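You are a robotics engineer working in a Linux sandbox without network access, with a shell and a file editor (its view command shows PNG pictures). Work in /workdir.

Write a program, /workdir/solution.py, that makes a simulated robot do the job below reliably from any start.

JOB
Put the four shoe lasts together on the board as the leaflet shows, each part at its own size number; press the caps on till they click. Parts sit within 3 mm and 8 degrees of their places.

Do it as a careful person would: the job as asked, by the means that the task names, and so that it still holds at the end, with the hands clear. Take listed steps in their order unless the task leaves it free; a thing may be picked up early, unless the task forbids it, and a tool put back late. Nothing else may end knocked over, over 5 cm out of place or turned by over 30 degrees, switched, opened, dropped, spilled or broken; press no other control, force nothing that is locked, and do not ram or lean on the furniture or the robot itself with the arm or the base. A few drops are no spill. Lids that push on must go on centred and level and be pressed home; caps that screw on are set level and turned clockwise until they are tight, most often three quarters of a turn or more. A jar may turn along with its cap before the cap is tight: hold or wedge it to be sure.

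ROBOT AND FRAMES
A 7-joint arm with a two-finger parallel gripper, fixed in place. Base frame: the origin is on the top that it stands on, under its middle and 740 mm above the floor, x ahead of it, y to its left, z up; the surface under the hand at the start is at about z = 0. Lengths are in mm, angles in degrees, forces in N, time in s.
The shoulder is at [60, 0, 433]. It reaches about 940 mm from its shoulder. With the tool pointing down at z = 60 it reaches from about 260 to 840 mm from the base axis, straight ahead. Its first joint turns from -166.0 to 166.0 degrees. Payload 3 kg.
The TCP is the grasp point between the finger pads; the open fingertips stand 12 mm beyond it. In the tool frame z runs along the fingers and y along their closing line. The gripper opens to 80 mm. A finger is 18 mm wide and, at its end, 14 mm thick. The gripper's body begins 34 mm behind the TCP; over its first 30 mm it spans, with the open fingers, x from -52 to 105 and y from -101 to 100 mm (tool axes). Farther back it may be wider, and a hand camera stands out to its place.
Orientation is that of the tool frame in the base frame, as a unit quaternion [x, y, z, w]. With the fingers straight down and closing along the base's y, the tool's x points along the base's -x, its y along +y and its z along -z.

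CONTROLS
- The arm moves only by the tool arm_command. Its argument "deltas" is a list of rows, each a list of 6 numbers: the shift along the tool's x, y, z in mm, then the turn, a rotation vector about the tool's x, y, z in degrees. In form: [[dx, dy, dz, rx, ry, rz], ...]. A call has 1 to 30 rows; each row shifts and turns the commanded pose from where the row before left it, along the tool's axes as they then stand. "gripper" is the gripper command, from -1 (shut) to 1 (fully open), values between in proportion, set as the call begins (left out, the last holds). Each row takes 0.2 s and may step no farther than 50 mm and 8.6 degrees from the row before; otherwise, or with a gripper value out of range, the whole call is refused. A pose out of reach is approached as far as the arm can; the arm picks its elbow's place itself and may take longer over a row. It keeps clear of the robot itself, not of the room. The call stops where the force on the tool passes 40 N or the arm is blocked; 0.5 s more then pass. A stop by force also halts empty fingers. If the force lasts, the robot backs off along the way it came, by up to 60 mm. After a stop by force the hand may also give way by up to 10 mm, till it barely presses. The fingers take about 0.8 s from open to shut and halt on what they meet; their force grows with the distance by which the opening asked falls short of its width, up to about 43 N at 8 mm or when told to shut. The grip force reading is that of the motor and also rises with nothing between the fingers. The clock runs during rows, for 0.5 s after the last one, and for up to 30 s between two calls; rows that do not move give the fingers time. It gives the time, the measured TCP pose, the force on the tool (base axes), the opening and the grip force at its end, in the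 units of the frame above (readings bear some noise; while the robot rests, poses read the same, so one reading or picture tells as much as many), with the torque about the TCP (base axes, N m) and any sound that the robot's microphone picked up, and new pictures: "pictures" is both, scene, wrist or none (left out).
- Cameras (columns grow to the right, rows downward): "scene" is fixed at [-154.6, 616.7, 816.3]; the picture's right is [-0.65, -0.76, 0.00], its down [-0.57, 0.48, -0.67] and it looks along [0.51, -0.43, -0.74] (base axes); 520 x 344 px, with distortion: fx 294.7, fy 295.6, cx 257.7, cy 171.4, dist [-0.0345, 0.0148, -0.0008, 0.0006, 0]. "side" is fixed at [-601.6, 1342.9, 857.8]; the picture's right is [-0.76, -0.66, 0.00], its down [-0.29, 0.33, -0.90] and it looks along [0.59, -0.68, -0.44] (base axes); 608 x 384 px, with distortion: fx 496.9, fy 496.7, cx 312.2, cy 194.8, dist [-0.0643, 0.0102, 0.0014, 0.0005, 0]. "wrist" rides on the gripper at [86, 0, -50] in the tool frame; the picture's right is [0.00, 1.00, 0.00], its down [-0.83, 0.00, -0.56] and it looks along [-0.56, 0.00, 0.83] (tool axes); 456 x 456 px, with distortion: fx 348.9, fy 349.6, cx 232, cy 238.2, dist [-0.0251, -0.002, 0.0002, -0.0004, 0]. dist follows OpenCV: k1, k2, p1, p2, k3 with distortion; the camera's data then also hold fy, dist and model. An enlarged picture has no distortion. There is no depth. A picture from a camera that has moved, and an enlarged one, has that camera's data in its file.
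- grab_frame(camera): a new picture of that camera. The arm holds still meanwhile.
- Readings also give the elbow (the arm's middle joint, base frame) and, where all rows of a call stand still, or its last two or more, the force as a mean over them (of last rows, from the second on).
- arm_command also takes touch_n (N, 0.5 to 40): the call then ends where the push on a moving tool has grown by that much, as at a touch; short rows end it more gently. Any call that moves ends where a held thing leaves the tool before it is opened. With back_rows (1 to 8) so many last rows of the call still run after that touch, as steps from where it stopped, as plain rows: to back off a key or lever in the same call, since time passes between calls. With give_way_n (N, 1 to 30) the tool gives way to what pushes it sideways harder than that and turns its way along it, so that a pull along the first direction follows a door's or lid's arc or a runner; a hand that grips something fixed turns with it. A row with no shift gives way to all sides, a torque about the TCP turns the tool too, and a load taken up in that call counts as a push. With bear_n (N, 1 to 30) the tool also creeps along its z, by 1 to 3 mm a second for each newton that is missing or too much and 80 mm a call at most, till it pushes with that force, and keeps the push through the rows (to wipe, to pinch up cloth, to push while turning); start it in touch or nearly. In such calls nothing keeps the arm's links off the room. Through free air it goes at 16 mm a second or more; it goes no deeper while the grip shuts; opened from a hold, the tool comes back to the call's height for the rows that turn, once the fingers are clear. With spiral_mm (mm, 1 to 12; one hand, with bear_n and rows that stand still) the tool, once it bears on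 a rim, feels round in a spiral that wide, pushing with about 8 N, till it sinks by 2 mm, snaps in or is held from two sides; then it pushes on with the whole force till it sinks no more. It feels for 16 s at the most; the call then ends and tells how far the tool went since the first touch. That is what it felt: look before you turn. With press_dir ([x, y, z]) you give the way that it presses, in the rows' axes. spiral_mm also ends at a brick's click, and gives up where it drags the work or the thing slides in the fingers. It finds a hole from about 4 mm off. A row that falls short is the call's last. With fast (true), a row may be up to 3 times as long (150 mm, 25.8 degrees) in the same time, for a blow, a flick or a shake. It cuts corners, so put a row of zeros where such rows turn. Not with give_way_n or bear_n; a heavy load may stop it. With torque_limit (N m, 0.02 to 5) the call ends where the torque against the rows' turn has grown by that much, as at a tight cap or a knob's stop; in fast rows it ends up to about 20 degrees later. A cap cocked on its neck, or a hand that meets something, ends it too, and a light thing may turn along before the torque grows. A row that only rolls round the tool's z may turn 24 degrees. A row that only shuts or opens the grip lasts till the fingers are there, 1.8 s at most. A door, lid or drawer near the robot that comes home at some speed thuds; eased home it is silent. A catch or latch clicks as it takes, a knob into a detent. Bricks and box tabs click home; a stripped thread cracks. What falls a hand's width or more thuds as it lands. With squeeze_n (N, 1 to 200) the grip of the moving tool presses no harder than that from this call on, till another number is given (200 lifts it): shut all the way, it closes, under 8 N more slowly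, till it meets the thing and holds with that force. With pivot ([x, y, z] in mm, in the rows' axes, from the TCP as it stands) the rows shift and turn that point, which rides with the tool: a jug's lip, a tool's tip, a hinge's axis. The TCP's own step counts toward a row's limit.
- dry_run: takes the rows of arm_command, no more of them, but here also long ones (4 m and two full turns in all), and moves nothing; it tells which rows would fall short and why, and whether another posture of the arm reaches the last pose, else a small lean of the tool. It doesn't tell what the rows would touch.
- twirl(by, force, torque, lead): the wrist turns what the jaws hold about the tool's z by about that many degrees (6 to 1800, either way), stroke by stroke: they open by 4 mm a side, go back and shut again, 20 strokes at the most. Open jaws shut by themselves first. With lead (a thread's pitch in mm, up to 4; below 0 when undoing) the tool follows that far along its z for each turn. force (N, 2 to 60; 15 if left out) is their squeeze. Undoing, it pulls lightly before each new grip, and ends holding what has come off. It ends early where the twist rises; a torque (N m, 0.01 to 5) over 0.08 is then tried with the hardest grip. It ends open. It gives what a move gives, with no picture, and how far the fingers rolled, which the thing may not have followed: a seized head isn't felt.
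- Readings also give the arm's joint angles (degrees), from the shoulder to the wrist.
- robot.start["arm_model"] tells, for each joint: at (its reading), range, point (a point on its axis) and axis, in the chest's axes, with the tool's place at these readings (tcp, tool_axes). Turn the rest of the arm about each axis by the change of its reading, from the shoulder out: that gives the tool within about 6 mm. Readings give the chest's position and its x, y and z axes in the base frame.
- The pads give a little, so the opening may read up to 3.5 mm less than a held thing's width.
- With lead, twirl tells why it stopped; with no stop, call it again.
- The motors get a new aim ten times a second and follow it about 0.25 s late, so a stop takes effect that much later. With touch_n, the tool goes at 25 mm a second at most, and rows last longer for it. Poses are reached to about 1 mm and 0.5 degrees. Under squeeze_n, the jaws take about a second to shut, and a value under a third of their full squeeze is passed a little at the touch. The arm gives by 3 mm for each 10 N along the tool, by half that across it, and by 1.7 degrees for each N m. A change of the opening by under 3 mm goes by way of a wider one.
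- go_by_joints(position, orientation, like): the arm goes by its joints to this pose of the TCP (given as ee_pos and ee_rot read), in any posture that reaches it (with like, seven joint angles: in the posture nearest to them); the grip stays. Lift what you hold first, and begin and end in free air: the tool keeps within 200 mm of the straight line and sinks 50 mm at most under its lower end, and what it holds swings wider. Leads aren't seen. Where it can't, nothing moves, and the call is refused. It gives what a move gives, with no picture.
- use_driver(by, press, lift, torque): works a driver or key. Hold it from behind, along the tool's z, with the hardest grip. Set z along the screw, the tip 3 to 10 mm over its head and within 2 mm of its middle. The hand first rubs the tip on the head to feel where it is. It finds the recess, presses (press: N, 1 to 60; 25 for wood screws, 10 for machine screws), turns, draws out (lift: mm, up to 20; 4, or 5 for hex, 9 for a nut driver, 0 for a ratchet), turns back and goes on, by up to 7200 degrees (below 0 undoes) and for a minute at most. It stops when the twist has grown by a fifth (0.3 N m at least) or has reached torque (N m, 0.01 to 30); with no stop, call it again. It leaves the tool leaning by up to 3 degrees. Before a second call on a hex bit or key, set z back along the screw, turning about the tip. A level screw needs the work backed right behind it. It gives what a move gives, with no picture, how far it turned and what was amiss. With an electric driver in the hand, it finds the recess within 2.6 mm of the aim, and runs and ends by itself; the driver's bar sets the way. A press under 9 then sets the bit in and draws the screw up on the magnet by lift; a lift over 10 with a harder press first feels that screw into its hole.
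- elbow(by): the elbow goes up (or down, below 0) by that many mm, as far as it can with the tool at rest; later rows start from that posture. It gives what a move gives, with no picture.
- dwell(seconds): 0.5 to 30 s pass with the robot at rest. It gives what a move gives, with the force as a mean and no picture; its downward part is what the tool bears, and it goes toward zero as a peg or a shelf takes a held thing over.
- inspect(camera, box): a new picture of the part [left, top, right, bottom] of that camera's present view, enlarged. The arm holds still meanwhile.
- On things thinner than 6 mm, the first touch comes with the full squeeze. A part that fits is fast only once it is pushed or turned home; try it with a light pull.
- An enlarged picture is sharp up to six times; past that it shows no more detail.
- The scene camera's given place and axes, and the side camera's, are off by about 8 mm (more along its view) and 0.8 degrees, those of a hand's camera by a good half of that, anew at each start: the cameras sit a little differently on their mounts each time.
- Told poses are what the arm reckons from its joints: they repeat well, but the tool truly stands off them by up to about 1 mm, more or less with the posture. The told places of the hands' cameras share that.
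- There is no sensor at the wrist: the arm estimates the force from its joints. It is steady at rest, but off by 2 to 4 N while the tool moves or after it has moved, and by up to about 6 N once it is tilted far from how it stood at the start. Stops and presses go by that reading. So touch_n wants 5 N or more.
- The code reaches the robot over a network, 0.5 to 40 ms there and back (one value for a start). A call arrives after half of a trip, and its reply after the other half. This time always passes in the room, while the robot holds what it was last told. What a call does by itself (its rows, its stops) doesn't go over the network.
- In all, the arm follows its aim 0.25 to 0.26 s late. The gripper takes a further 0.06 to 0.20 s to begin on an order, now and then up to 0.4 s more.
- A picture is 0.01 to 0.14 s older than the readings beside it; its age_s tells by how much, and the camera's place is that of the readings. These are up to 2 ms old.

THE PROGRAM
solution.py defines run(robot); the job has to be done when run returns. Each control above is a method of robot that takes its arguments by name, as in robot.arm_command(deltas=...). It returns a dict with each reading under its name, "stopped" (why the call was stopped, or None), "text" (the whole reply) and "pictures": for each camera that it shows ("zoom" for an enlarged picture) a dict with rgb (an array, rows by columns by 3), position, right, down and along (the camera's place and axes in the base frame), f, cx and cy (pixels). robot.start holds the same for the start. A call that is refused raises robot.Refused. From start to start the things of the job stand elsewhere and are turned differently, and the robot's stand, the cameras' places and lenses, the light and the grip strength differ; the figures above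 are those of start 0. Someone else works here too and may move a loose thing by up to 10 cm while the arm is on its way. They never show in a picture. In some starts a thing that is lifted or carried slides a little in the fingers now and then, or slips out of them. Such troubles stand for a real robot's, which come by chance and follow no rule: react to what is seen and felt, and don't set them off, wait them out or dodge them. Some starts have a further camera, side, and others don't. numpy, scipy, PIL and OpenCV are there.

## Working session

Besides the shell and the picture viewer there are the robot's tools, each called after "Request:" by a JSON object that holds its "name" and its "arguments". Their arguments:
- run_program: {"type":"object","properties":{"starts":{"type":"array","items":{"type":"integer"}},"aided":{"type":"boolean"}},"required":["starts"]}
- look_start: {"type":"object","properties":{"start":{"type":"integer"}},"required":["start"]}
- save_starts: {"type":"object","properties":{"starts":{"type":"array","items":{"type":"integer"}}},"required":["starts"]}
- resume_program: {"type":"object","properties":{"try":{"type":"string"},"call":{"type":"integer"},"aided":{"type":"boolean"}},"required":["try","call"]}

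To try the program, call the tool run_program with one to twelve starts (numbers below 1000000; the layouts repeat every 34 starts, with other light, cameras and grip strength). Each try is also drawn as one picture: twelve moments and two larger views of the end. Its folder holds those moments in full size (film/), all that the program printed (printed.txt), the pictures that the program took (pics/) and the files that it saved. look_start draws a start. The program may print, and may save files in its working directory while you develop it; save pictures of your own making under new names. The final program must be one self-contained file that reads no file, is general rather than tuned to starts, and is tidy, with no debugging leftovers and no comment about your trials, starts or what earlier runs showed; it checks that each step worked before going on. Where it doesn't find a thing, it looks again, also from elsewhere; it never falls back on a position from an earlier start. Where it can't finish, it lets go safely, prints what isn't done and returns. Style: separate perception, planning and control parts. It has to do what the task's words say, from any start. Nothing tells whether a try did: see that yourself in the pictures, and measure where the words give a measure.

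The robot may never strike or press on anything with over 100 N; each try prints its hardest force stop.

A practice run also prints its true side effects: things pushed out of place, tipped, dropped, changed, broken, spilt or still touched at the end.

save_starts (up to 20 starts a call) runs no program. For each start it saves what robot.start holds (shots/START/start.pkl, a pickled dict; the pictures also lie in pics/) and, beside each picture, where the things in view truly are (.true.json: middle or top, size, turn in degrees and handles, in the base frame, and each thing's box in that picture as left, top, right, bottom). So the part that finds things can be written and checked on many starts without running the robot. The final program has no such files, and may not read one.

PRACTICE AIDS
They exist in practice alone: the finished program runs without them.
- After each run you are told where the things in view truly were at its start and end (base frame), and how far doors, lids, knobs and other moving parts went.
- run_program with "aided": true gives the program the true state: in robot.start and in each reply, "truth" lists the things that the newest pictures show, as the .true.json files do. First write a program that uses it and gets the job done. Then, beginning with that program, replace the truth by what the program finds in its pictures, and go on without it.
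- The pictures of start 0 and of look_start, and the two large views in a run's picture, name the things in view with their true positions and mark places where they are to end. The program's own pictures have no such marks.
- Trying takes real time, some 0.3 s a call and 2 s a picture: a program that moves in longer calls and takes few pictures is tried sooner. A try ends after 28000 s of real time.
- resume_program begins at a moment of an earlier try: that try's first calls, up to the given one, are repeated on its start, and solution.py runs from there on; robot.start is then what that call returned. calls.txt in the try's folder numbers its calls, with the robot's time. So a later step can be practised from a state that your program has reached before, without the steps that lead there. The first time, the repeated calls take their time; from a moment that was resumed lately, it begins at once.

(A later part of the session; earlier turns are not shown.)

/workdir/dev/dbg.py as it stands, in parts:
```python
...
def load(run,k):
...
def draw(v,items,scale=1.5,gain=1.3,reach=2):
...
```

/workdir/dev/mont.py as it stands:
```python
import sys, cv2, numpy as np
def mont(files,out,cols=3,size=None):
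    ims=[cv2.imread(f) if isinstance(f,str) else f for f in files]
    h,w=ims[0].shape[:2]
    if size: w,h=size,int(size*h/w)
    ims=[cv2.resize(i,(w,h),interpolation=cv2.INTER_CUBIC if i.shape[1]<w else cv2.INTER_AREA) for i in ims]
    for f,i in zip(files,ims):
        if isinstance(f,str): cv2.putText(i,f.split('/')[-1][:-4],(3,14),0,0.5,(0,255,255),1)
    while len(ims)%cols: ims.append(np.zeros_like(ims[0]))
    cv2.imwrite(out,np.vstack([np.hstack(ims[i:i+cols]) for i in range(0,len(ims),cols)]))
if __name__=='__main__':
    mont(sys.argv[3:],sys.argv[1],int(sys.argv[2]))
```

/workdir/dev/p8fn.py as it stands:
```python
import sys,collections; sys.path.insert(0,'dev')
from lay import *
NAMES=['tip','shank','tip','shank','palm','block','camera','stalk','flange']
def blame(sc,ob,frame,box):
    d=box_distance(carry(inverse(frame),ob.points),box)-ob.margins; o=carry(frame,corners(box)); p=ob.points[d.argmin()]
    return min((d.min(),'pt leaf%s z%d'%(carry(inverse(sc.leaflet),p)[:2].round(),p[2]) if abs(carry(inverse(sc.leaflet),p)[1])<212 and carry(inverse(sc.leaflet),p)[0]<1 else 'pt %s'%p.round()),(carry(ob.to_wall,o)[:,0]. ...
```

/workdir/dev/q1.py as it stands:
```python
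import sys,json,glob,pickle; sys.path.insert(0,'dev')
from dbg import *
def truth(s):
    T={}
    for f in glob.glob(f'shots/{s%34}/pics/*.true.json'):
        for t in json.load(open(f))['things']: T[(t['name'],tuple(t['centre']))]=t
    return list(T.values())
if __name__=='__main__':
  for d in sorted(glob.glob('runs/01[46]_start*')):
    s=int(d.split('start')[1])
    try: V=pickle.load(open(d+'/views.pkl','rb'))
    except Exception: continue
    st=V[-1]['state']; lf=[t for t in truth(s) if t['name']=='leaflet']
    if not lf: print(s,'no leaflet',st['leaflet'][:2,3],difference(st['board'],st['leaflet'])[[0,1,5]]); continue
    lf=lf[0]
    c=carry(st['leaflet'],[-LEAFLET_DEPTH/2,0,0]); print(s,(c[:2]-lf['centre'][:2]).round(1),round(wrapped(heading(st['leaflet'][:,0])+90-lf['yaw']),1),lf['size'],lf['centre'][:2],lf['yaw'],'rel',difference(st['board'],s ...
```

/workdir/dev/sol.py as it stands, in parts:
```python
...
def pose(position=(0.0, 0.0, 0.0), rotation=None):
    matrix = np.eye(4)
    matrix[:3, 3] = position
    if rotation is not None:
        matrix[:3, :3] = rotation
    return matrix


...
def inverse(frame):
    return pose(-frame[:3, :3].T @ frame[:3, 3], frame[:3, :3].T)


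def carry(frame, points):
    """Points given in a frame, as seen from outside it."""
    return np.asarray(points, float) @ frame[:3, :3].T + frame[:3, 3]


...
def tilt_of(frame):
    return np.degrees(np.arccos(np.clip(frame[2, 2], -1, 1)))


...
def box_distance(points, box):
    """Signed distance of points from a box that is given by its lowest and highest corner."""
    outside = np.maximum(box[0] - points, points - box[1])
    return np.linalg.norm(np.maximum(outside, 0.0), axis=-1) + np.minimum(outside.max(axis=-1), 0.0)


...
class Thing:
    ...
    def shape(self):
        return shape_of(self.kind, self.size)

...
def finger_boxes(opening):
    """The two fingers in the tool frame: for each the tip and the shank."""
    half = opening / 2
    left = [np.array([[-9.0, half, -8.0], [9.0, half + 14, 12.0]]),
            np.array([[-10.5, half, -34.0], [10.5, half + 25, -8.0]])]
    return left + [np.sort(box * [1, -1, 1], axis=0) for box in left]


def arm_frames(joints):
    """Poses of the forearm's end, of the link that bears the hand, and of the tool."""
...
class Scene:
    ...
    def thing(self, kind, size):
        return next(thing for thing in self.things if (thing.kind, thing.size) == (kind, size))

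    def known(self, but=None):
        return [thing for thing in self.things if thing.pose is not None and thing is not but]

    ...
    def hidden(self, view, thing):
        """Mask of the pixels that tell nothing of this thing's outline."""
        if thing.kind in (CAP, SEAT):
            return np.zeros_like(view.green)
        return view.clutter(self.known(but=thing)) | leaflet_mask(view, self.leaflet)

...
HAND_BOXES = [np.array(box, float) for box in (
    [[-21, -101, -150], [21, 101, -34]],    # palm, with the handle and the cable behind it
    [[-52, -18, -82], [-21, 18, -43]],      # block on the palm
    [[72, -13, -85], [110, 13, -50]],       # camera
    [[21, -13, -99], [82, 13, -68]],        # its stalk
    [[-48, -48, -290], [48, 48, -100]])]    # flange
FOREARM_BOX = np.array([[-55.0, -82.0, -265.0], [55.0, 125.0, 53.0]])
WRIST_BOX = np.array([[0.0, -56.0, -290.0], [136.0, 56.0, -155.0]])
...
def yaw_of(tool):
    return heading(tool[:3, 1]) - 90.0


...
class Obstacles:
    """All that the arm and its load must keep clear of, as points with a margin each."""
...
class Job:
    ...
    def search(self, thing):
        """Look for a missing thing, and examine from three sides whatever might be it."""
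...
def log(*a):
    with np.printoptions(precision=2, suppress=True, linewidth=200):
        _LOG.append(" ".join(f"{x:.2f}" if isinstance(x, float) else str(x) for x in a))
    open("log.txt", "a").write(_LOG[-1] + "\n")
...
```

```bash
cd /workdir && grep -v '^  \[' runs/019_start7/log.txt | grep -v '^  follow' | cut -c1-200 | head -90
```

```text
 relax [ 50.7 -24.4  45.2 129.1  13.1  89.2 -14. ] [-19.46 376.95 460.58]
 relax [ 45.5  -0.5 -41.2 150.3   2.   60.1   2.5] [375.21  29.75 235.37]
mount [-1.   -1.72 -1.75  0.25 -0.03  0.14] 3168 10 [359.28  29.02] -179.93
missing []
take heel 21 [ 147.37 -288.18   -0.  ] tilt 0.00 cost 0.00 lean 0.00 t 52.50
 hover [-0.54 -0.51  0.    0.   -0.   -0.76] 0.98 0.79 [-13.8  19.8 -38.5 160.   73.   12.7 -93.9]
 at grasp [-0.04  0.06  0.   -0.   -0.   -0.18] 0.99 0.59 [ 0.42 -0.01  0.13  0.06  0.05 -0.33]
 width 37.00 37.63 39.80
 relax [-11.2  17.9 -42.2 161.4  66.   13.3 -87.1] [ 171.5 -301.1  140.6]
 in hand [-0.58  0.51 -0.38  0.17  0.46  0.25] 0.98 0.30 37.00
 in hand [ 0.4   0.21  0.51 -0.05 -0.32  0.13] 0.97 0.49 37.00
 board [-1.02 -0.16  0.    0.    0.    0.05] [ 24.7  29.3  -1.9 154.7 -18.7  -4.2  42.1]
 in hand [ 0.1   0.05  0.09  0.   -0.03  0.06] 0.93 0.57 37.00
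 seated [ 0.12 -0.21  0.1  -0.17 -0.15  0.02] [0.4, 0.6, -1.2]
 down [ 0.11 -0.75  0.07  0.12 -0.01 -0.12] [-0.2, 0.1, -0.9]
 confirm heel 21 True [-0.56 -0.5  -0.    0.    0.    0.32] 0.86
take heel 25 [ 399.16 -443.66    0.  ] tilt 0.00 cost 0.00 lean 0.00 t 81.80
 hover [-0.63  0.18 -0.   -0.    0.    0.18] 0.95 0.89 [-30.5  33.1 -22.5 125.4  28.2  26.4  92.5]
 at grasp [ 0.02  0.22  0.   -0.   -0.    0.03] 0.97 0.59 [-0.04 -0.13  0.24  0.03  0.06  0.2 ]
 width 39.70 41.48 40.00
 in hand [-0.28  0.58 -0.17  0.18  0.2   0.3 ] 0.97 0.28 39.70
 in hand [ 0.22  0.22  0.28 -0.08 -0.13  0.18] 0.99 0.39 39.70
 board [-0.86 -0.31  0.    0.    0.    0.05] [ -2.   27.1  -5.6 160.7 -20.   -8.1  12.9]
 in hand [ 0.07  0.02  0.2  -0.1   0.01  0.05] 0.97 0.49 39.70
 seated [-0.3   0.11 -0.14 -0.07 -0.03  0.25] [0.2, 0.9, 2.5]
 down [-0.59 -0.39  0.38 -0.11 -0.03 -0.28] [-0.2, -0.2, 1.0]
 confirm heel 25 True [-1.19 -0.94 -0.    0.    0.   -0.03] 1.51
take heel 27 [157.63 299.88  -0.  ] tilt 0.00 cost 1.50 lean 15.00 t 109.60
 hover [ 0.12  0.62  0.   -0.   -0.    0.08] 0.96 0.83 [ -13.5   38.8   63.1  157.1  -59.1   35.4 -105.1]
 at grasp [-0.33  0.66  0.   -0.   -0.    0.29] 0.99 0.50 [-0.48 -0.44 -0.15 -0.11 -0.1   0.38]
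 width 41.70 43.35 40.10
 relax [ -15.9   36.9   66.3  158.3  -55.9   35.  -107.3] [153.8 297.9 145.7]
 STOP [  19.   17.  -24.  153.  117.    9. -120.] [390.2, -108.5, 144.7] [0.3, 0.1, 0.3] 0.00 stopped in row 28: the held thing left the tool; the commanded pose is
TROUBLE heel 27: the arm stopped: stopped in row 28: the held thing left the tool; the commanded pose is now the measured one
 relax [  18.8   16.7  -23.9  153.3  117.4    8.6 -120.1] [ 390.2 -108.5  144.7]
search heel 27 [ 390.2 -108.5    0. ] False [ 161.7  -144.82   25.  ]
 WRIST no [ 172.58 -267.21  187.19] [ 10  10  10 -10  -5   3  10  10  10  10  10  10  10  10  10  10  10  10  10  10]
 relax [ -22.3   -3.9  -47.6  165.8    2.6   31.5 -166.8] [ 172.94 -267.78  186.5 ]
 identify heel 27 [0.48 0.9  0.38 0.37 0.38 0.39] 101.84 [ 184.08 -149.74   29.6 ]
take heel 23 [556.89 220.65  -0.  ] tilt 0.00 cost 2.68 lean 15.00 t 168.90
TROUBLE heel 23: it is no longer where it was
 relax [ 84.3  50.3 -48.7 122.3  48.4  28.   44.4] [555.33 264.01 134.87]
TROUBLE heel 27: no grasp reaches it
search heel 27 [ 137.72 -141.38   19.18] False [ 141.27 -145.03   25.  ]
 WRIST no [ 154.86 -169.28  226.57] [ 10  10  10  -5 -16  10  10  10  10   3   9  10  10  10  10  10]
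 identify heel 27 [0.45 0.89 0.33 0.35 0.34 0.28] 101.77 [ 183.93 -149.48   29.29]
take heel 23 [508.   192.76   0.  ] tilt 0.00 cost 2.68 lean 15.00 t 215.10
 hover [-4.89  1.79  0.   -0.   -0.    1.06] 0.96 0.93 [ 88.4  46.2 -48.4 132.1  51.9  22.9  44.6]
 at grasp [-0.03  0.02 -0.    0.   -0.    0.28] 0.97 0.59 [-0.36  0.33  0.83  0.    0.15 -0.09]
 width 60.80 61.33 40.20
 in hand [ 0.22  1.45 -0.81  0.8  -0.17  0.01] 0.97 0.32 60.80
 relax [ 89.2  45.4 -49.8 132.2  51.2  23.5  43.8] [511.6  236.64 138.63]
 set down heel 23 [517.04 298.15   0.  ] -54.00 tilt 0.00 lean 14.20
search heel 23 [499.01 322.96  29.  ] False [497.31 316.15  25.  ]
 identify heel 23 [0.96 0.6  0.51 0.43 0.4  0.44] 0.73 [515.94 295.81  -0.45]
take heel 23 [515.83 296.1   -0.  ] tilt 0.00 cost 0.70 lean 0.00 t 263.20
 hover [-1.02  1.01  0.   -0.   -0.    0.62] 0.96 0.83 [ -1.6  36.8  34.2 124.4 -41.7  30.5 -61.8]
 at grasp [ 0.24  0.18 -0.   -0.    0.   -0.02] 0.96 0.67 [-0.31  0.76  0.66  0.01  0.07  0.4 ]
 width 36.90 38.62 39.90
 relax [ -2.9  35.8  36.1 124.8 -40.9  31.7 -62.7] [499.3 321.3 149.2]
 in hand [-0.81  0.51 -0.58  0.14  0.8   0.25] 0.98 0.30 36.90
 in hand [ 0.09  0.18  0.21 -0.05 -0.25  0.11] 0.99 0.44 36.90
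 board [-1.02 -0.33  0.    0.    0.    0.02] [ 13.7  27.5   9.2 156.4  47.8  -4.9 -25.4]
 in hand [-0.14  0.02 -0.09 -0.05  0.3  -0.01] 0.95 0.57 36.90
 seated [-0.03 -0.32  0.3  -0.2   0.25 -0.04] [-0.2, -0.2, -1.5]
 down [-0.34 -0.69  0.26 -0.07  0.05 -0.08] [-0.7, 0.0, 2.4]
 confirm heel 23 True [-1.27 -0.54 -0.    0.    0.   -0.01] 1.38
TROUBLE heel 27: no grasp reaches it
search heel 27 [ 137.53 -141.13   19.01] False [ 141.09 -144.9    25.  ]
 relax [ -38.6  -25.7  -66.4  163.2  -25.5   45.6 -137.6] [  36.22 -302.05  238.06]
 relax [-91.1 -21.5  35.8 172.   14.9  57.2 -11.4] [ 154.19 -169.69  225.64]
 relax [ -40.2   -5.5  -36.3  168.     1.1   30.9 -166.2] [ 138.95 -267.25  187.37]
 identify heel 27 [0.9  0.34 0.35 0.34 0.28] 101.99 [ 183.67 -149.44   29.66]
TROUBLE heel 27: no grasp reaches it
search heel 27 [ 137.33 -141.13   19.06] False [ 141.51 -144.62   25.  ]
 DRY [ -87.   -12.   -10.   163.5    6.1   42.6 -160.3] 16 [ 155.16 -168.84  226.57] would fall short: row 8 (row 8: joint 2, 4 at its end (1 is at the shoulder); short by 9.0 mm and 6.0 degrees; anot
 identify heel 27 [0.9  0.34 0.38 0.33 0.29] 102.19 [ 183.83 -149.29   29.6 ]
TROUBLE heel 27: no grasp reaches it
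search heel 27 [ 137.52 -141.07   18.84] False [ 141.56 -144.24   25.  ]
 relax [-100.   -24.2   47.   171.3   20.6   59.2  -15.6] [ 155.91 -169.36  226.65]
 relax [ -34.    -5.9  -42.9  168.1   -1.2   30.9 -164.7] [ 139.54 -266.85  186.84]
 identify heel 27 [0.9  0.34 0.36 0.36 0.34] 102.13 [ 183.72 -149.41   29.64]
TROUBLE heel 27: no grasp reaches it
search heel 27 [ 137.43 -140.92   19.02] False [ 141.22 -144.57   25.  ]
 relax [-91.6 -21.5  36.6 171.9  15.1  57.2 -11.4] [ 155.11 -170.02  225.65]
 relax [ -40.7   -5.5  -35.7  168.2    0.9   30.5 -166.1] [ 139.45 -267.07  186.53]
 identify heel 27 [0.9  0.35 0.38 0.37 0.3 ] 101.99 [ 183.79 -149.53   29.51]
take forepart 21 [238.76 295.1    0.  ] tilt 0.00 cost 0.00 lean 0.00 t 396.50
 hover [ 4.48 -2.3   0.    0.    0.    1.39] 0.98 0.93 [ 69.5  17.3  -5.3 158.8  22.5   4.3 -19.3]
 at grasp [ 0.1  -0.52 -0.   -0.   -0.   -1.49] 0.97 0.57 [ 0.04 -0.43 -0.01 -0.11  0.09 -0.03]
```

View /workdir/runs/019_start7/film.png

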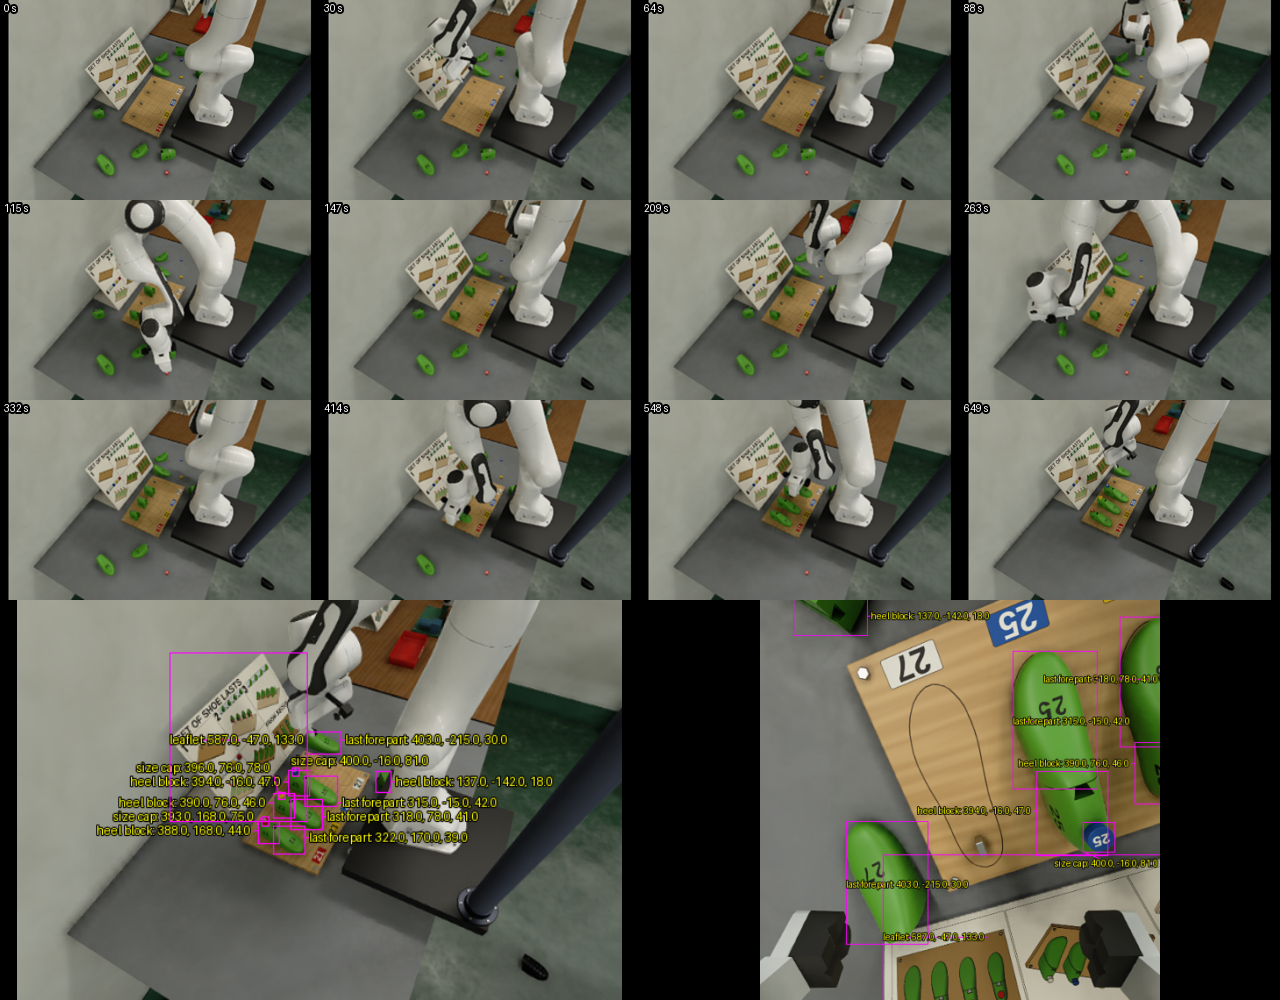

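```bash
cd /workdir && cat dev/d3.py dev/dbg.py; grep -n 'view' runs/019_start7/log.txt | sed -n 28,60p | tr '\n' ' '
```

```text
import sys; sys.path.insert(0,'dev')
from dbg import *
from p8fn import blame, NAMES
run,k,kind,size=sys.argv[1],int(sys.argv[2]),sys.argv[3],int(sys.argv[4])
v,sc,held=load(run,k); th=sc.thing(kind,size); print(th.pose[:3,3],tilt_of(th.pose), sc.board[:3,3],heading(sc.board[:,0]))
ob=Obstacles(sc,without=[th]); R=[]
for g in loose_grasps(th,sc.ground):
    tool=g.at(th.pose); way=approach(tool)
    hr=min(ob.hand_room(w,g.opening) for w in way)
    c,j=easiest_posture(way[::2]) if hr>-25 else (np.inf,None)
    R.append((min(hr,ob.wrist_room(j) if j is not None else -99),hr,g,j))
for r,hr,g,j in sorted(R,key=lambda r:-r[0])[:8]:
    tool=g.at(th.pose)
    b=min((blame(sc,ob,w,box),n,k) for k,w in enumerate(approach(tool)) for box,n in zip(finger_boxes(g.opening)+HAND_BOXES,NAMES))
    w=min((blame(sc,ob,f,box),n) for f,box,n in zip(arm_frames(j),(FOREARM_BOX,WRIST_BOX),('forearm','wrist'))) if j is not None else ((0,'unreach'),'')
    print('    cost %.1f yaw %.0f up %.0f roll %.0f aside %.0f | %.1f %s %s k%d | %.1f %s %s'%(g.cost,yaw_of(tool),np.degrees(np.arcsin(tool[2,0])),np.degrees(np.arcsin(tool[2,1])),g.aside,*b[0],b[1],b[2],*w[0],w[1]), j if j is None else j.round())
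for g in itertools.islice(pick_plans(sc,th,False),8):
    tool=g.at(th.pose); o10=Obstacles(sc,margin=10.)
    j0=easiest_posture([v.tool])[1]
    print(round(g.cost,1),round(yaw_of(tool)),round(180-tilt_of(tool)),'swings',len(list(free_swings(j0,backed_off(tool),o10,80.))), 'room', o10.room(backed_off(tool),80.))
import sys,time,pickle; sys.path.insert(0,'dev')
import sol
from sol import *
from mont import mont
sol.log=lambda *a:None
np.set_printoptions(suppress=True,linewidth=200,precision=2)
_c={}
def load(run,k):
    if run not in _c: _c[run]=pickle.load(open(f'runs/{run}/views.pkl','rb'))
    d=_c[run][k]; v=View(d['pic'],d['opening']); v.opening=d['opening']; last=_c[run][-1]
    v.calibrate(last['mount']); v.balance(last['gains']); st=d['state']; sc=held=None
    if st:
        sc=Scene(st['board'],st['leaflet'],st.get('wall',st['leaflet']@shift(x=-193)))
        for t,(a,b,p,pl) in zip(sc.things,st['things']): t.pose,t.placed=p,pl
        if st['held']: held=sc.thing(*st['held']); held.pose=v.tool@st['in_hand']
    return v,sc,held
def draw(v,items,scale=1.5,gain=1.3,reach=2):
    im=cv2.resize((v.rgb*gain).clip(0,255).astype(np.uint8)[...,::-1],None,fx=scale,fy=scale,interpolation=cv2.INTER_CUBIC)
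    for th,T,hid in items:
        P,N,g,_=measure_outline(v,th,T,reach,np.zeros_like(v.green) if hid is None else hid)
        for p,n,e in zip(P,N,g):
            a=(v.project(p)+.5)*scale-.5
            if np.isfinite(e):
                b=(v.project(p+n*e*5)+.5)*scale-.5; cv2.line(im,tuple(np.round(a).astype(int)),tuple(np.round(b).astype(int)),(0,0,255) if e>0 else (255,200,0),1)
            else: cv2.circle(im,tuple(np.round(a).astype(int)),1,(255,0,255),-1)
    return im
def show(run,ks,out='pics/a.png',cols=3,scale=1.1,gain=1.3,model=True):
    ims=[]
    for k in ks:
        v,sc,held=load(run,k); im=draw(v,[(t,t.pose,sc.hidden(v,t)) for t in sc.known()] if sc and model else [],scale,gain)
        cv2.putText(im,str(k),(4,16),0,.6,(0,255,255),1); ims.append(im)
    mont(ims,out,cols)
if __name__=='__main__': show(sys.argv[1],list(map(int,sys.argv[2:])))
89:  [view 27 t=147.0] 94:  [view 28 t=152.1] 98:  [view 29 t=168.9] 100:  [view 30 t=169.9] 105:  [view 31 t=179.8] 107:  [view 32 t=186.4] 111:  [view 33 t=191.6] 113:  [view 34 t=197.6] 115:  [view 35 t=200.2] 119:  [view 36 t=215.1] 121:  [view 37 t=220.6] 124:  [view 38 t=223.8] 132:  [view 39 t=237.2] 135:  [view 40 t=238.6] 137:  [view 41 t=242.2] 139:  [view 42 t=248.5] 143:  [view 43 t=263.2] 145:  [view 44 t=269.2] 152:  [view 45 t=278.6] 154:  [view 46 t=279.8] 157:  [view 47 t=282.4] 161:  [view 48 t=285.7] 165:  [view 49 t=286.8] 167:  [view 50 t=292.0] 173:  [view 51 t=300.1] 177:  [view 52 t=306.4] 181:  [view 53 t=310.6] 184:  [view 54 t=317.2] 186:  [view 55 t=320.6] 190:  [view 56 t=325.7] 192:  [view 57 t=331.8] 194:  [view 58 t=334.3] 197:  [view 59 t=340.6] 
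```

```bash
cd /workdir && for s in 7 18 22 5 13 15; do echo == $s; grep -c 'WRIST no' runs/019_start$s/log.txt; grep '\[predict' runs/019_start$s/log.txt | awk '{print $2}' | sort -n | tr '\n' ' ' | cut -c1-400; echo; grep '\[predict' runs/019_start$s/log.txt | grep -c False; done
```

```text
== 7
4
0 0 0 1 1 1 1 1 1 1 2 2 2 2 3 3 3 3 3 3 4 4 4 4 4 5 5 6 6 6 6 6 6 7 7 7 7 9 9 10 10 11 12 13 13 15 16 18 19 20 21 22 22 22 26 27 31 31 34 36 43 48 49 53 64 66 72 87 

0
== 18
0
0 0 0 0 1 1 1 1 1 2 2 2 2 2 2 2 3 3 3 3 3 3 4 4 5 5 6 6 7 7 8 9 9 12 13 14 14 14 16 17 18 24 29 30 34 35 37 50 52 72 

0
== 22
5
0 1 1 1 1 1 2 2 2 2 2 3 3 3 3 3 3 3 3 4 4 4 5 5 5 5 6 6 6 6 6 7 7 8 8 8 8 9 9 10 10 10 10 11 11 12 16 17 20 21 23 25 26 26 27 27 28 29 35 37 37 38 39 43 46 46 49 55 57 64 82 

0
== 5
12
0 0 1 1 1 1 1 1 2 2 2 2 3 3 3 4 4 4 4 5 5 5 6 6 7 7 7 8 9 10 13 16 16 21 23 64 75 

0
== 13
2
0 0 1 1 1 1 1 1 1 1 2 2 2 2 2 2 2 2 3 3 3 3 4 4 4 4 5 5 5 6 6 6 7 7 7 8 9 10 10 12 12 14 16 17 17 21 27 35 38 38 41 42 43 46 50 57 60 64 68 

0
== 15
0
0 0 1 1 1 1 1 1 2 2 3 3 4 4 4 4 5 5 5 6 6 6 7 7 8 9 9 10 10 10 12 13 17 19 20 20 41 50 56 73 

1
```

```bash
cd /workdir && python dev/d3.py 019_start7 36 heel 27; python dev/dbg.py 019_start7 32 33 34 35
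```

```text
[ 183.93 -149.48   29.29] 101.76835873029935 [359.28  29.02  14.  ] -179.93003775752726
    cost 0.8 yaw 38 up -0 roll -6 aside 0 | -27.9 pt [110. -91.  85.] palm k4 | 0.0 unreach  None
    cost 1.8 yaw 38 up -0 roll -6 aside 0 | -27.9 pt [110. -91.  85.] palm k4 | 0.0 unreach  None
    cost 1.4 yaw 38 up 15 roll -6 aside 0 | -26.8 pt [110. -62.  85.] palm k4 | 0.0 unreach  None
    cost 2.4 yaw 38 up 15 roll -6 aside 0 | -26.8 pt [110. -62.  85.] palm k4 | 0.0 unreach  None
    cost 1.4 yaw 38 up -15 roll -6 aside 0 | -27.9 pt [ 81. -91. 100.] palm k3 | 0.0 unreach  None
    cost 2.4 yaw 38 up -15 roll -6 aside 0 | -27.9 pt [ 81. -91. 100.] palm k3 | 0.0 unreach  None
    cost 1.9 yaw 38 up -27 roll -6 aside 0 | -28.0 pt [  66. -106.  100.] palm k3 | 0.0 unreach  None
    cost 2.9 yaw 38 up -27 roll -6 aside 0 | -28.0 pt [  66. -106.  100.] palm k3 | 0.0 unreach  None
```

View /workdir/pics/a.png

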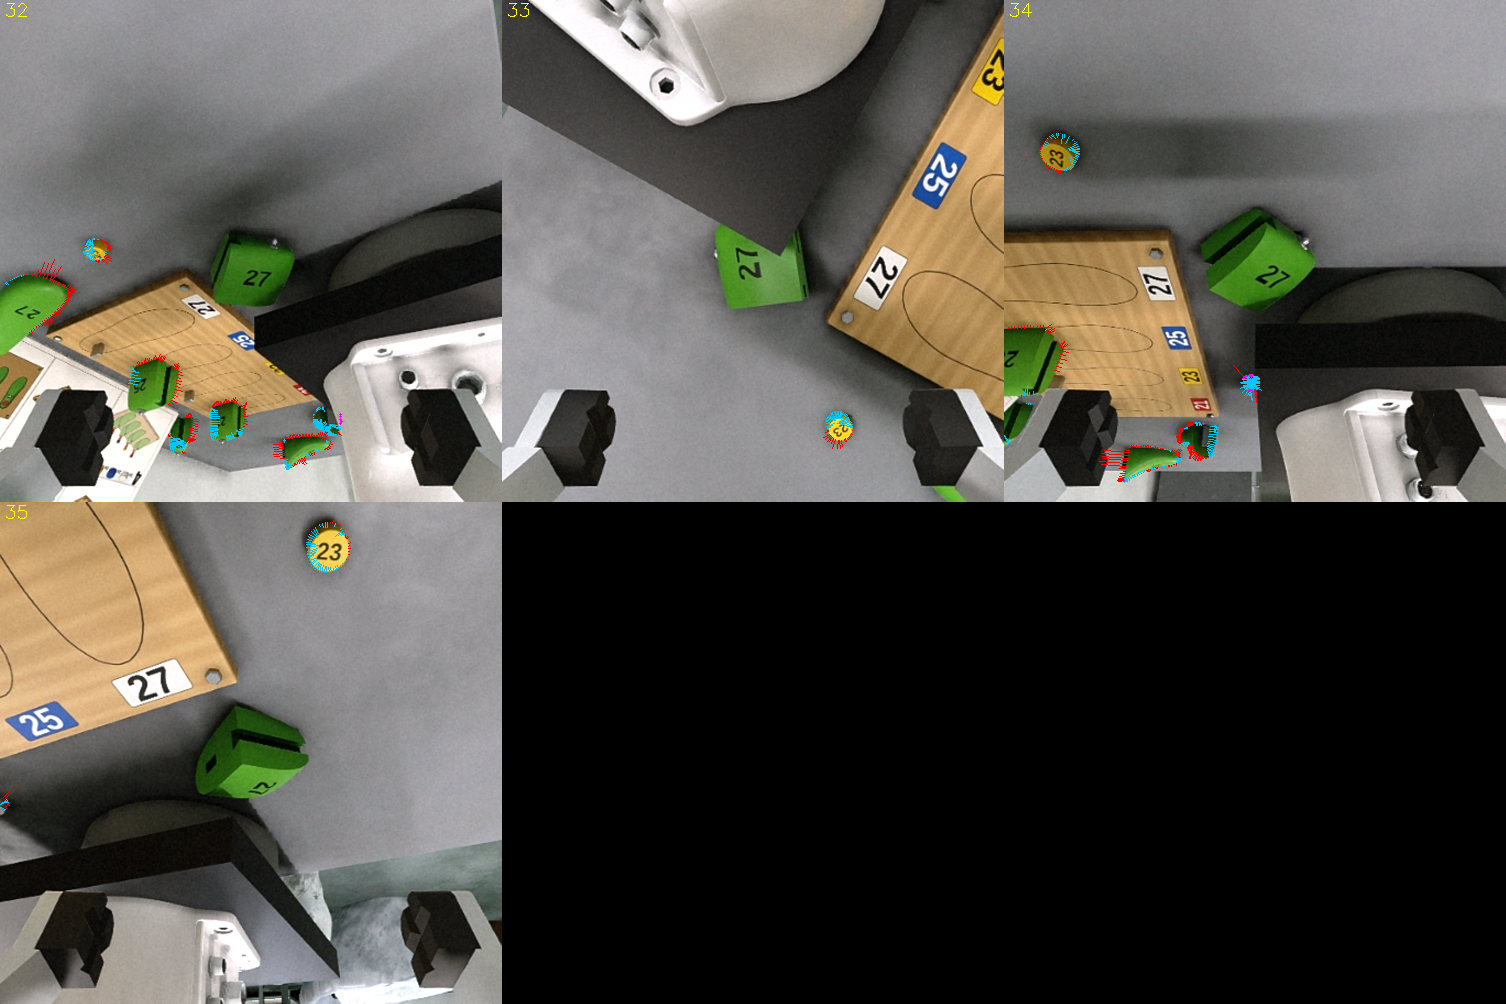

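```bash
cd /workdir && python - <<'E'
import glob,re
import numpy as np
for f in sorted(glob.glob('runs/0*/log.txt')):
    L=[l for l in open(f) if not l.startswith('  [')]
    for i,l in enumerate(L):
        if l.startswith(' STOP') and 'left the tool' in l:
            m=re.search(r'\] \[([-\d., ]+)\] \[',l)
            if not m: continue
            p=np.array(eval(m.group(1)))
            t=next((x for x in L[i:i+3] if x.startswith('TROUBLE')),None)
            if not t: continue
            name=t[8:].split(':')[0]
            w=[x for x in L[:i] if x.startswith(' width')][-1].split()
            nx=next((x for x in L[i:] if x.startswith('take '+name) or x.startswith(' identify '+name)),'')
            tk=next((x for x in L[i:] if x.startswith('take '+name)),'')
            q=re.search(r'\[([-\d.e ]+)\] tilt ([\d.]+)',tk)
            row=re.search(r'row (\d+)',l).group(1)
            if q:
                qq=np.array(q.group(1).split(),float)
                print(f[5:16],name.ljust(12),'F',w[-1],'row',row,p.round(),'->',qq.round(),'tilt',q.group(2),'dist',round(np.linalg.norm((qq-p)[:2])))
            else: print(f[5:16],name.ljust(12),'F',w[-1],'row',row,p.round(),'->',nx.strip()[-40:])
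E
```

```text
019_start13 cap 25       F 27.90 row 10 [399. -22. 133.] -> [ 419. -158.   14.] tilt 0.00 dist 137
019_start22 forepart 21  F 43.90 row 15 [321. 169. 132.] -> [359. 126.  14.] tilt 0.00 dist 57
019_start22 forepart 25  F 43.90 row 5 [199. 487. 139.] -> [191. 459.  -0.] tilt 0.00 dist 29
019_start22 forepart 23  F 43.20 row 5 [ 556. -259.  124.] -> [ 534. -196.   -0.] tilt 0.00 dist 67
019_start22 forepart 23  F 43.80 row 8 [ 411. -163.  136.] -> [ 344. -298.   -0.] tilt 0.00 dist 151
019_start7/ heel 27      F 40.10 row 28 [ 390. -108.  145.] -> 8 0.39] 101.84 [ 184.08 -149.74   29.6 ]
019_start7/ forepart 25  F 39.50 row 5 [298. 376. 134.] -> [341. 342.  -0.] tilt 0.00 dist 55
```

```bash
cd /workdir && f(){ grep -v '^  \[' runs/019_start$1/log.txt | grep -v '^  follow' | grep -B$3 -A$4 -- "$2" | cut -c1-190; echo ----; }; f 22 'passed its' 9 6; f 13 'passed its' 12 4; f 15 'TROUBLE' 4 3; f 18 TROUBLE 3 2
```

```text
 confirm cap 27 True [ 0.77 -0.13 -0.   -0.   -0.   19.87] 0.78
take cap 23 [ 293.26 -174.67   -0.  ] tilt 0.00 cost 0.00 lean 0.00 t 584.50
 hover [0. 0. 0. 0. 0. 0.] 0.37 1.00 [ -37.8   16.5    2.6  170.3    5.6   -6.5 -130.8]
TROUBLE cap 23: it does not lie as it seemed to
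search cap 23 [ 293.26 -174.67    5.5 ] False [ 296.97 -178.41    5.5 ]
 relax [  66.9   38.4 -103.4  147.1   30.7   80.2  -29.2] [ 310.07 -187.42  296.97]
 identify cap 23 0.90 (np.float64(89.9999996031432), array([ 290.47, -178.58,   10.  ]))
take cap 23 [ 290.47 -178.58   10.  ] tilt 90.00 cost 5.46 lean 10.00 t 617.50
 hover [ 0.   -0.29 -0.95 -0.63  0.    0.  ] 0.91 1.00 [-110.    29.5   47.4  159.4  -61.2   17.7 -173.7]
 STOP [ -89.   48.   25.  146.  -95.   14. -145.] [303.9, -182.8, 22.7] [0.2, 0.3, 1.4] 40.60 stopped in row 3: the force on the tool passed its limit at 40 N (the 
TROUBLE cap 23: the arm stopped: stopped in row 3: the force on the tool passed its limit at 40 N (the readings are from after the stop); the commanded pose is now the measured one
 relax [-113.2   26.5   51.8  161.   -55.4   17.9 -178.9] [ 299.76 -202.42  133.26]
take cap 23 [ 289.46 -179.01   10.  ] tilt 90.00 cost 6.26 lean 17.96 t 630.00
 hover [ 0.    0.73 -0.17  1.54  0.    0.  ] 0.92 1.00 [ -49.3   16.9    9.   155.4   -5.9   25.9 -209.2]
 at grasp [ 0.   -0.26 -1.15  2.39 -0.   -0.  ] 0.91 1.00 [-0.4   0.53 -1.37 -0.12 -0.27 -0.03]
 width 18.30 19.95 44.60
 in hand [ 0.02 -0.15 -0.28  0.07 -0.34  0.  ] 0.81 0.73 18.30
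----
 at grasp [ 0.34 -1.31 -0.    0.    0.    0.  ] 0.83 1.00 [-0.49  0.07 -0.74  0.27  0.07 -0.06]
 width 19.10 20.00 27.90
 STOP [  7.  14.  -5. 164.  20.   2. -16.] [399.4, -22.1, 133.4] [-1.8, 0.6, 0.2] 0.00 stopped in row 10: the held thing left the tool; the commanded pose is
TROUBLE cap 25: the arm stopped: stopped in row 10: the held thing left the tool; the commanded pose is now the measured one
search cap 25 [399.4 -22.1   0. ] False [ 424.51 -164.09    5.5 ]
 identify cap 25 0.47 False
search cap 25 [399.4 -22.1   0. ] False []
 relax [  31.5  -18.4  -43.2  163.8  -37.4   18.  -153.7] [454.37 -25.6  286.77]
search cap 25 [399.4 -22.1   0. ] False [ 419.15 -157.52   19.5 ]
 identify cap 25 0.89 (np.float64(0.0), array([ 418.95, -157.55,   14.  ]))
take cap 25 [ 418.95 -157.55   14.  ] tilt 0.00 cost 0.00 lean 0.00 t 531.50
 hover [-0.35  0.08 -0.    0.   -0.   -0.  ] 0.65 1.00 [-37.2  19.    8.7 154.2 -21.    7.5  42. ]
 STOP [-25.  39.  -3. 146. -23.  -6.  45.] [419.4, -158.3, 30.4] [-0.5, 1.7, -0.5] 40.00 stopped in row 3: the force on the tool passed its limit at 40 N (the 
TROUBLE cap 25: the arm stopped: stopped in row 3: the force on the tool passed its limit at 40 N (the readings are from after the stop); the commanded pose is now the measured one
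take cap 25 [ 418.89 -157.68   14.  ] tilt 0.00 cost 1.50 lean 15.00 t 540.60
 hover [ 0.27 -0.01 -0.   -0.   -0.   -0.  ] 0.85 1.00 [-48.5  24.5  21.1 140.2 -14.6  32.8  15.2]
 at grasp [-0.74  0.41 -0.    0.   -0.   -0.  ] 0.67 1.00 [-0.02 -0.38 -2.2   0.24 -0.27 -0.01]
 width 18.60 20.00 28.30
----
missing []
take heel 21 [ 191.22 -217.47   -0.  ] tilt 0.00 cost 0.00 lean 0.00 t 56.60
 hover [-0.46 -1.5  -0.    0.    0.   -0.1 ] 0.97 0.80 [-10.8  16.4 -30.2 164.7  82.5   8.1 -36.9]
 STOP [-12.  38. -27. 152. 112.  18. -62.] [195.1, -244.9, 55.9] [-0.3, -1.1, -0.1] 57.10 stopped in row 2: the force on the tool changed by as much as was aske
TROUBLE heel 21: the arm stopped: stopped in row 2: the force on the tool changed by as much as was asked; the commanded pose now lies on the row's line, as far along as the tool got
 relax [ -5.4  15.5 -35.7 165.5  79.8   9.4 -34.7] [ 194.8  -244.59  135.4 ]
take heel 23 [413.54 339.01  -0.  ] tilt 0.00 cost 0.00 lean 0.00 t 76.60
 hover [ 0.39 -1.16  0.    0.   -0.   -0.56] 0.96 0.81 [ -21.4   43.5   54.8  136.3  -69.6   37.1 -163.7]
----
 relax [ 27.5  23.6 -48.3 151.4  55.6  21.3 -71.5] [ 393.28 -209.21  152.52]
take heel 23 [229.01 208.2   -0.  ] tilt 0.00 cost 2.13 lean 0.00 t 150.20
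 hover [-0.34  1.84  0.    0.   -0.    2.7 ] 0.95 0.92 [ 16.6  14.5  21.2 165.2 -73.6   5.3 -88.6]
TROUBLE heel 23: something is in the way
 relax [ 16.   13.8  22.  165.7 -71.8   5.3 -90. ] [217.95 236.89 134.38]
take heel 23 [230.43 209.09   0.  ] tilt 0.00 cost 2.68 lean 15.00 t 156.90
--
 confirm forepart 27 True [-0.44  0.45 -0.    0.    0.    0.12] 0.71
take cap 23 [ 296.63 -331.95   -0.  ] tilt 0.00 cost 0.00 lean 0.00 t 372.80
 hover [0. 0. 0. 0. 0. 0.] 0.50 1.00 [ -9.9  29.2 -32.7 146.   60.7  17.7  51.2]
TROUBLE cap 23: it does not lie as it seemed to
 relax [ -5.9  25.5 -37.8 148.1  54.8  18.9  55.7] [ 297.9 -331.5  135. ]
search cap 23 [ 296.63 -331.95    5.5 ] False [ 297.3  -330.72    5.5 ]
--
 hover [-1.73 -2.28 -0.   -0.    0.    0.  ] 0.86 1.00 [  4.4  24.   18.1 160.7   3.5  37.5  10.4]
 STOP [ 10.  42.  12. 162.   0.  18.  12.] [156.6, 97.9, 23.0] [-1.4, 0.6, 2.9] 79.90  robot's body; short by 6.0 mm and 0.0 degrees)
joints allow a turn ab
TROUBLE cap 21: the arm stopped: out of reach
 DRY [  3.8  21.   18.7 160.1   3.6  41.    9.9] 5 [155.47  72.87  18.64] uld fall short: row 5 (row 5: the arm would meet the robot's body; short by 35.0 mm and 0.0 degrees; no clear postur
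 DRY [  3.8  21.   18.7 160.1   3.6  41.    9.9] 12 [155.47  72.87  18.64] d fall short: row 12 (row 12: the arm would meet the robot's body; short by 35.0 mm and 0.0 degrees; no clear postu
----
```

```bash
cd /workdir && cat dev/p8fn.py; for s in 22 13 15; do grep -n -B6 'STOP' runs/019_start$s/log.txt | grep -A6 'view' | grep -E 'view|STOP' | tail -4 | cut -c1-110; echo; done; grep -n -i 'force on the tool' runs/019_start22/calls.txt runs/019_start13/calls.txt | grep -i passed | cut -c1-300
```

```text
import sys,collections; sys.path.insert(0,'dev')
from lay import *
NAMES=['tip','shank','tip','shank','palm','block','camera','stalk','flange']
def blame(sc,ob,frame,box):
    d=box_distance(carry(inverse(frame),ob.points),box)-ob.margins; o=carry(frame,corners(box)); p=ob.points[d.argmin()]
    return min((d.min(),'pt leaf%s z%d'%(carry(inverse(sc.leaflet),p)[:2].round(),p[2]) if abs(carry(inverse(sc.leaflet),p)[1])<212 and carry(inverse(sc.leaflet),p)[0]<1 else 'pt %s'%p.round()),(carry(ob.to_wall,o)[:,0].min()-ob.wall_margin,'wall'),(o[:,2].min()-1,'table'),(box_distance(carry(ob.to_board,o),BOARD_BOX).min()-1,'board'))
301: STOP [-64.  21.  29. 153. -48.  13. -85.] [411.0, -162.8, 135.5] [1.4, -0.6, 0.2] 0.00 stopped in row 8: 
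417-  [view 124 t=607.9]
421-  [view 125 t=617.5]
423: STOP [ -89.   48.   25.  146.  -95.   14. -145.] [303.9, -182.8, 22.7] [0.2, 0.3, 1.4] 40.60 stopped in r

339: STOP [  7.  14.  -5. 164.  20.   2. -16.] [399.4, -22.1, 133.4] [-1.8, 0.6, 0.2] 0.00 stopped in row 10: 
366-  [view 111 t=529.2]
370-  [view 112 t=531.5]
372: STOP [-25.  39.  -3. 146. -23.  -6.  45.] [419.4, -158.3, 30.4] [-0.5, 1.7, -0.5] 40.00 stopped in row 3:

24-  [view 10 t=56.6]
26: STOP [-12.  38. -27. 152. 112.  18. -62.] [195.1, -244.9, 55.9] [-0.3, -1.1, -0.1] 57.10 stopped in row 2:
295-  [view 86 t=414.2]
299: STOP [ 12.  59.  40. 128. 100.  14.  -8.] [226.8, 412.2, 17.6] [-2.3, 0.2, 3.8] 19.10 stopped in row 2: t
```

```bash
cd /workdir && cat > dev/d4.py <<'E'
import sys; sys.path.insert(0,'dev')
from dbg import *
from p8fn import blame, NAMES
run,k,kind,size=sys.argv[1],int(sys.argv[2]),sys.argv[3],int(sys.argv[4]); q=np.array(list(map(float,sys.argv[5:12]))); op=float(sys.argv[12])
v,sc,held=load(run,k); th=sc.thing(kind,size)
ob=Obstacles(sc,without=[th],margin=0.)
fo,wr,tool=arm_frames(q); print('tool',tool[:3,3],'yaw',yaw_of(tool),'lean',180-tilt_of(tool),'thing',th.pose[:3,3],tilt_of(th.pose))
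for f,box,n in [(tool,b,n) for b,n in zip(finger_boxes(op)+HAND_BOXES,NAMES)]+[(fo,FOREARM_BOX,'forearm'),(wr,WRIST_BOX,'wrist')]:
    print(n,'%.1f %s'%blame(sc,ob,f,box),'| own %.1f'%box_distance(carry(inverse(f)@th.pose,th.shape.skin),box).min())
E
python dev/d4.py 019_start22 125 cap 23 -89 48 25 146 -95 14 -145 40; python dev/d4.py 019_start13 112 cap 25 -25 39 -3 146 -23 -6 45 40;  python dev/d4.py 019_start15 10 heel 21 -12 38 -27 152 112 18 -62 57
python - <<'E'
import sys; sys.path.insert(0,'/workdir/dev')
from dbg import *
a=[draw(*(lambda v,sc,h:(v,[(t,t.pose,sc.hidden(v,t)) for t in sc.known()]))(*load(r,k)),1.1) for r,k in (('019_start22',125),('019_start13',112),('019_start15',10))]
mont(a,'pics/a.png',3)
E
grep -n 'passed' -r runs/019_start13/calls.txt runs/019_start22/calls.txt | cut -c1-250
```

```text
tool [ 300.92 -175.79   20.76] yaw -188.8166866688986 lean 10.49533853848365 thing [ 290.47 -178.58   10.  ] 89.9999996031432
tip 1.7 table | own 3.6
shank 19.3 table | own 12.3
tip -2.5 board | own 16.3
shank -0.1 pt [ 307. -135.   37.] | own 21.8
palm 7.9 pt [ 336. -114.   60.] | own 33.8
block 45.6 pt [ 293. -134.   33.] | own 44.3
camera 56.8 pt [ 373. -128.   58.] | own 86.6
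stalk 61.5 pt [ 350. -126.   65.] | own 70.6
flange 65.3 pt [ 357. -120.   72.] | own 99.8
forearm 62.2 pt [ 125. -135.  100.] | own 166.1
wrist 96.9 pt [ 140. -135.  100.] | own 154.8
tool [ 424.35 -155.18   31.33] yaw -49.42249789608905 lean 0.7237094278967788 thing [ 418.95 -157.55   14.  ] 0.0
tip 4.5 board | own 15.7
shank 16.1 pt [ 426. -118.   41.] | own 21.3
tip 4.7 board | own 4.2
shank 24.1 board | own 14.8
palm 4.3 pt leaf[-34. 100.] z59 | own 40.1
block 48.1 pt leaf[-26. 180.] z46 | own 50.9
camera 5.1 pt [ 370. -105.   76.] | own 82.4
stalk 15.7 pt [ 396. -114.   83.] | own 74.8
flange 47.7 pt [ 396. -114.   83.] | own 106.1
forearm 96.5 pt [ 396. -100.   83.] | own 156.5
wrist 102.7 pt [ 396. -114.   83.] | own 161.1
tool [ 195.69 -247.07   53.61] yaw -84.86609610169899 lean 0.4289937446938552 thing [ 191.22 -217.47   -0.  ] 1.2074182697257333e-06
tip 40.7 table | own 15.1
shank 60.7 table | own 23.2
tip 40.3 table | own 11.2
shank 60.2 table | own 19.5
palm 77.6 pt [ 300. -214.   11.] | own 27.1
block 95.3 table | own 37.6
camera 26.1 pt [ 140. -135.  100.] | own 67.5
stalk 45.2 pt [ 140. -135.  100.] | own 63.7
flange 80.4 pt [ 140. -135.  100.] | own 93.1
forearm 111.3 pt [120. -60. 219.] | own 162.8
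wrist 121.6 pt [ 140. -135.  100.] | own 148.2
```

View /workdir/pics/a.png

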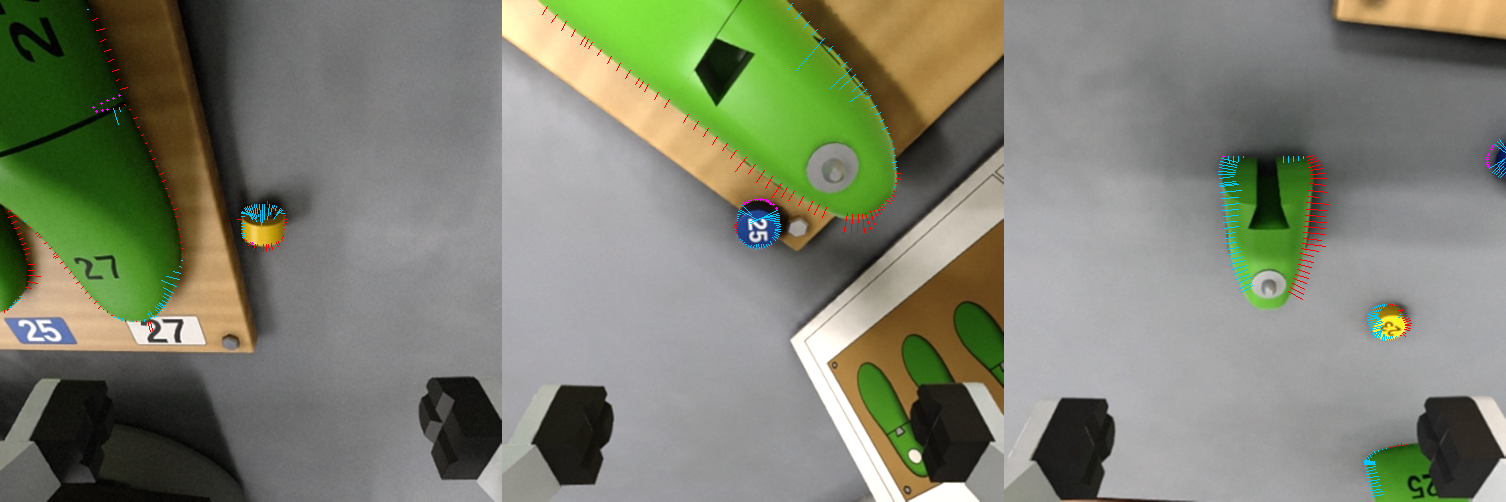

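```bash
cd /workdir && cat dev/lay.py | head -40; cat dev/p9.py | head -50
```

```text
import sys; sys.path.insert(0,'dev')
from q1 import *
import os
def build():
    out={}
    for s in range(34):
        st=pickle.load(open(f'shots/{s}/start.pkl','rb')); V=[]
        for c in ('scene','wrist'):
            v=View(st['pictures'][c],80.)
            if c=='scene': v.fingers=[(shift(z=5000),finger_boxes(80)[0])]
            V.append(v)
        g=grey_gains(V)
        for v in V: v.balance(g)
        T=truth(s); lf=[t for t in T if t['name']=='leaflet']; b=rough_board(V)
        F=shift(*lf[0]['centre'][:2])@turn(z=lf[0]['yaw']-90)@shift(x=LEAFLET_DEPTH/2) if lf else None
        if b is None and F is None: print(s,'nothing'); continue
        if b is None: b=F@shift(133,0,14); print(s,'no board')
        if F is None: F=find_leaflet(V,b)
        out[s]=(b,F,T)
    pickle.dump(out,open('dev/lay.pkl','wb'))
def scene_of(s):
    b,F,T=pickle.load(open('dev/lay.pkl','rb'))[s]; sc=Scene(b,F,F@shift(x={13:-235}.get(s,-200))); caps=list(SIZES)
    for t in T:
        if t['name']=='size cap': sc.thing(CAP,caps.pop()).pose=shift(*t['centre'][:2])
        elif t['name']!='leaflet':
            k=HEEL if 'heel' in t['name'] else FOREPART
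            z=min(SIZES,key=lambda z:abs(np.ptp(shape_of(k,z).box[:,0])-t['size'][1])); th=sc.thing(k,z)
            th.pose=shift(*t['centre'][:2])@turn(z=t['yaw']-90)@shift(x=-th.shape.box[:,0].mean())
    sc.note_table(); return sc
if __name__=='__main__':
    build()
    sc=scene_of(20); print([(str(t),t.pose[:2,3].round(),round(heading(t.pose[:,0]))) for t in sc.known()][4:8])
    v,sc,_=load('016_start20',11); print([(str(t),t.pose[:2,3].round(),round(heading(t.pose[:,0]))) for t in sc.known()][4:8])
import sys; sys.path.insert(0,'dev')
from lay import *
for s in range(34):
    sc=scene_of(s); n=[len(free_spots(sc,t))//7 for t in sc.known()]
    ob=Obstacles(sc,margin=10)
    r=[ob.room(around_shoulder(b,385,SURVEY_HEIGHT)@pointing_down(0,-20),80) for b in (-111,-37,0,37,111,120)]
    if min(n)<10 or s==0 or min(r[:-1])<0: print(s,n,np.round(r))
```

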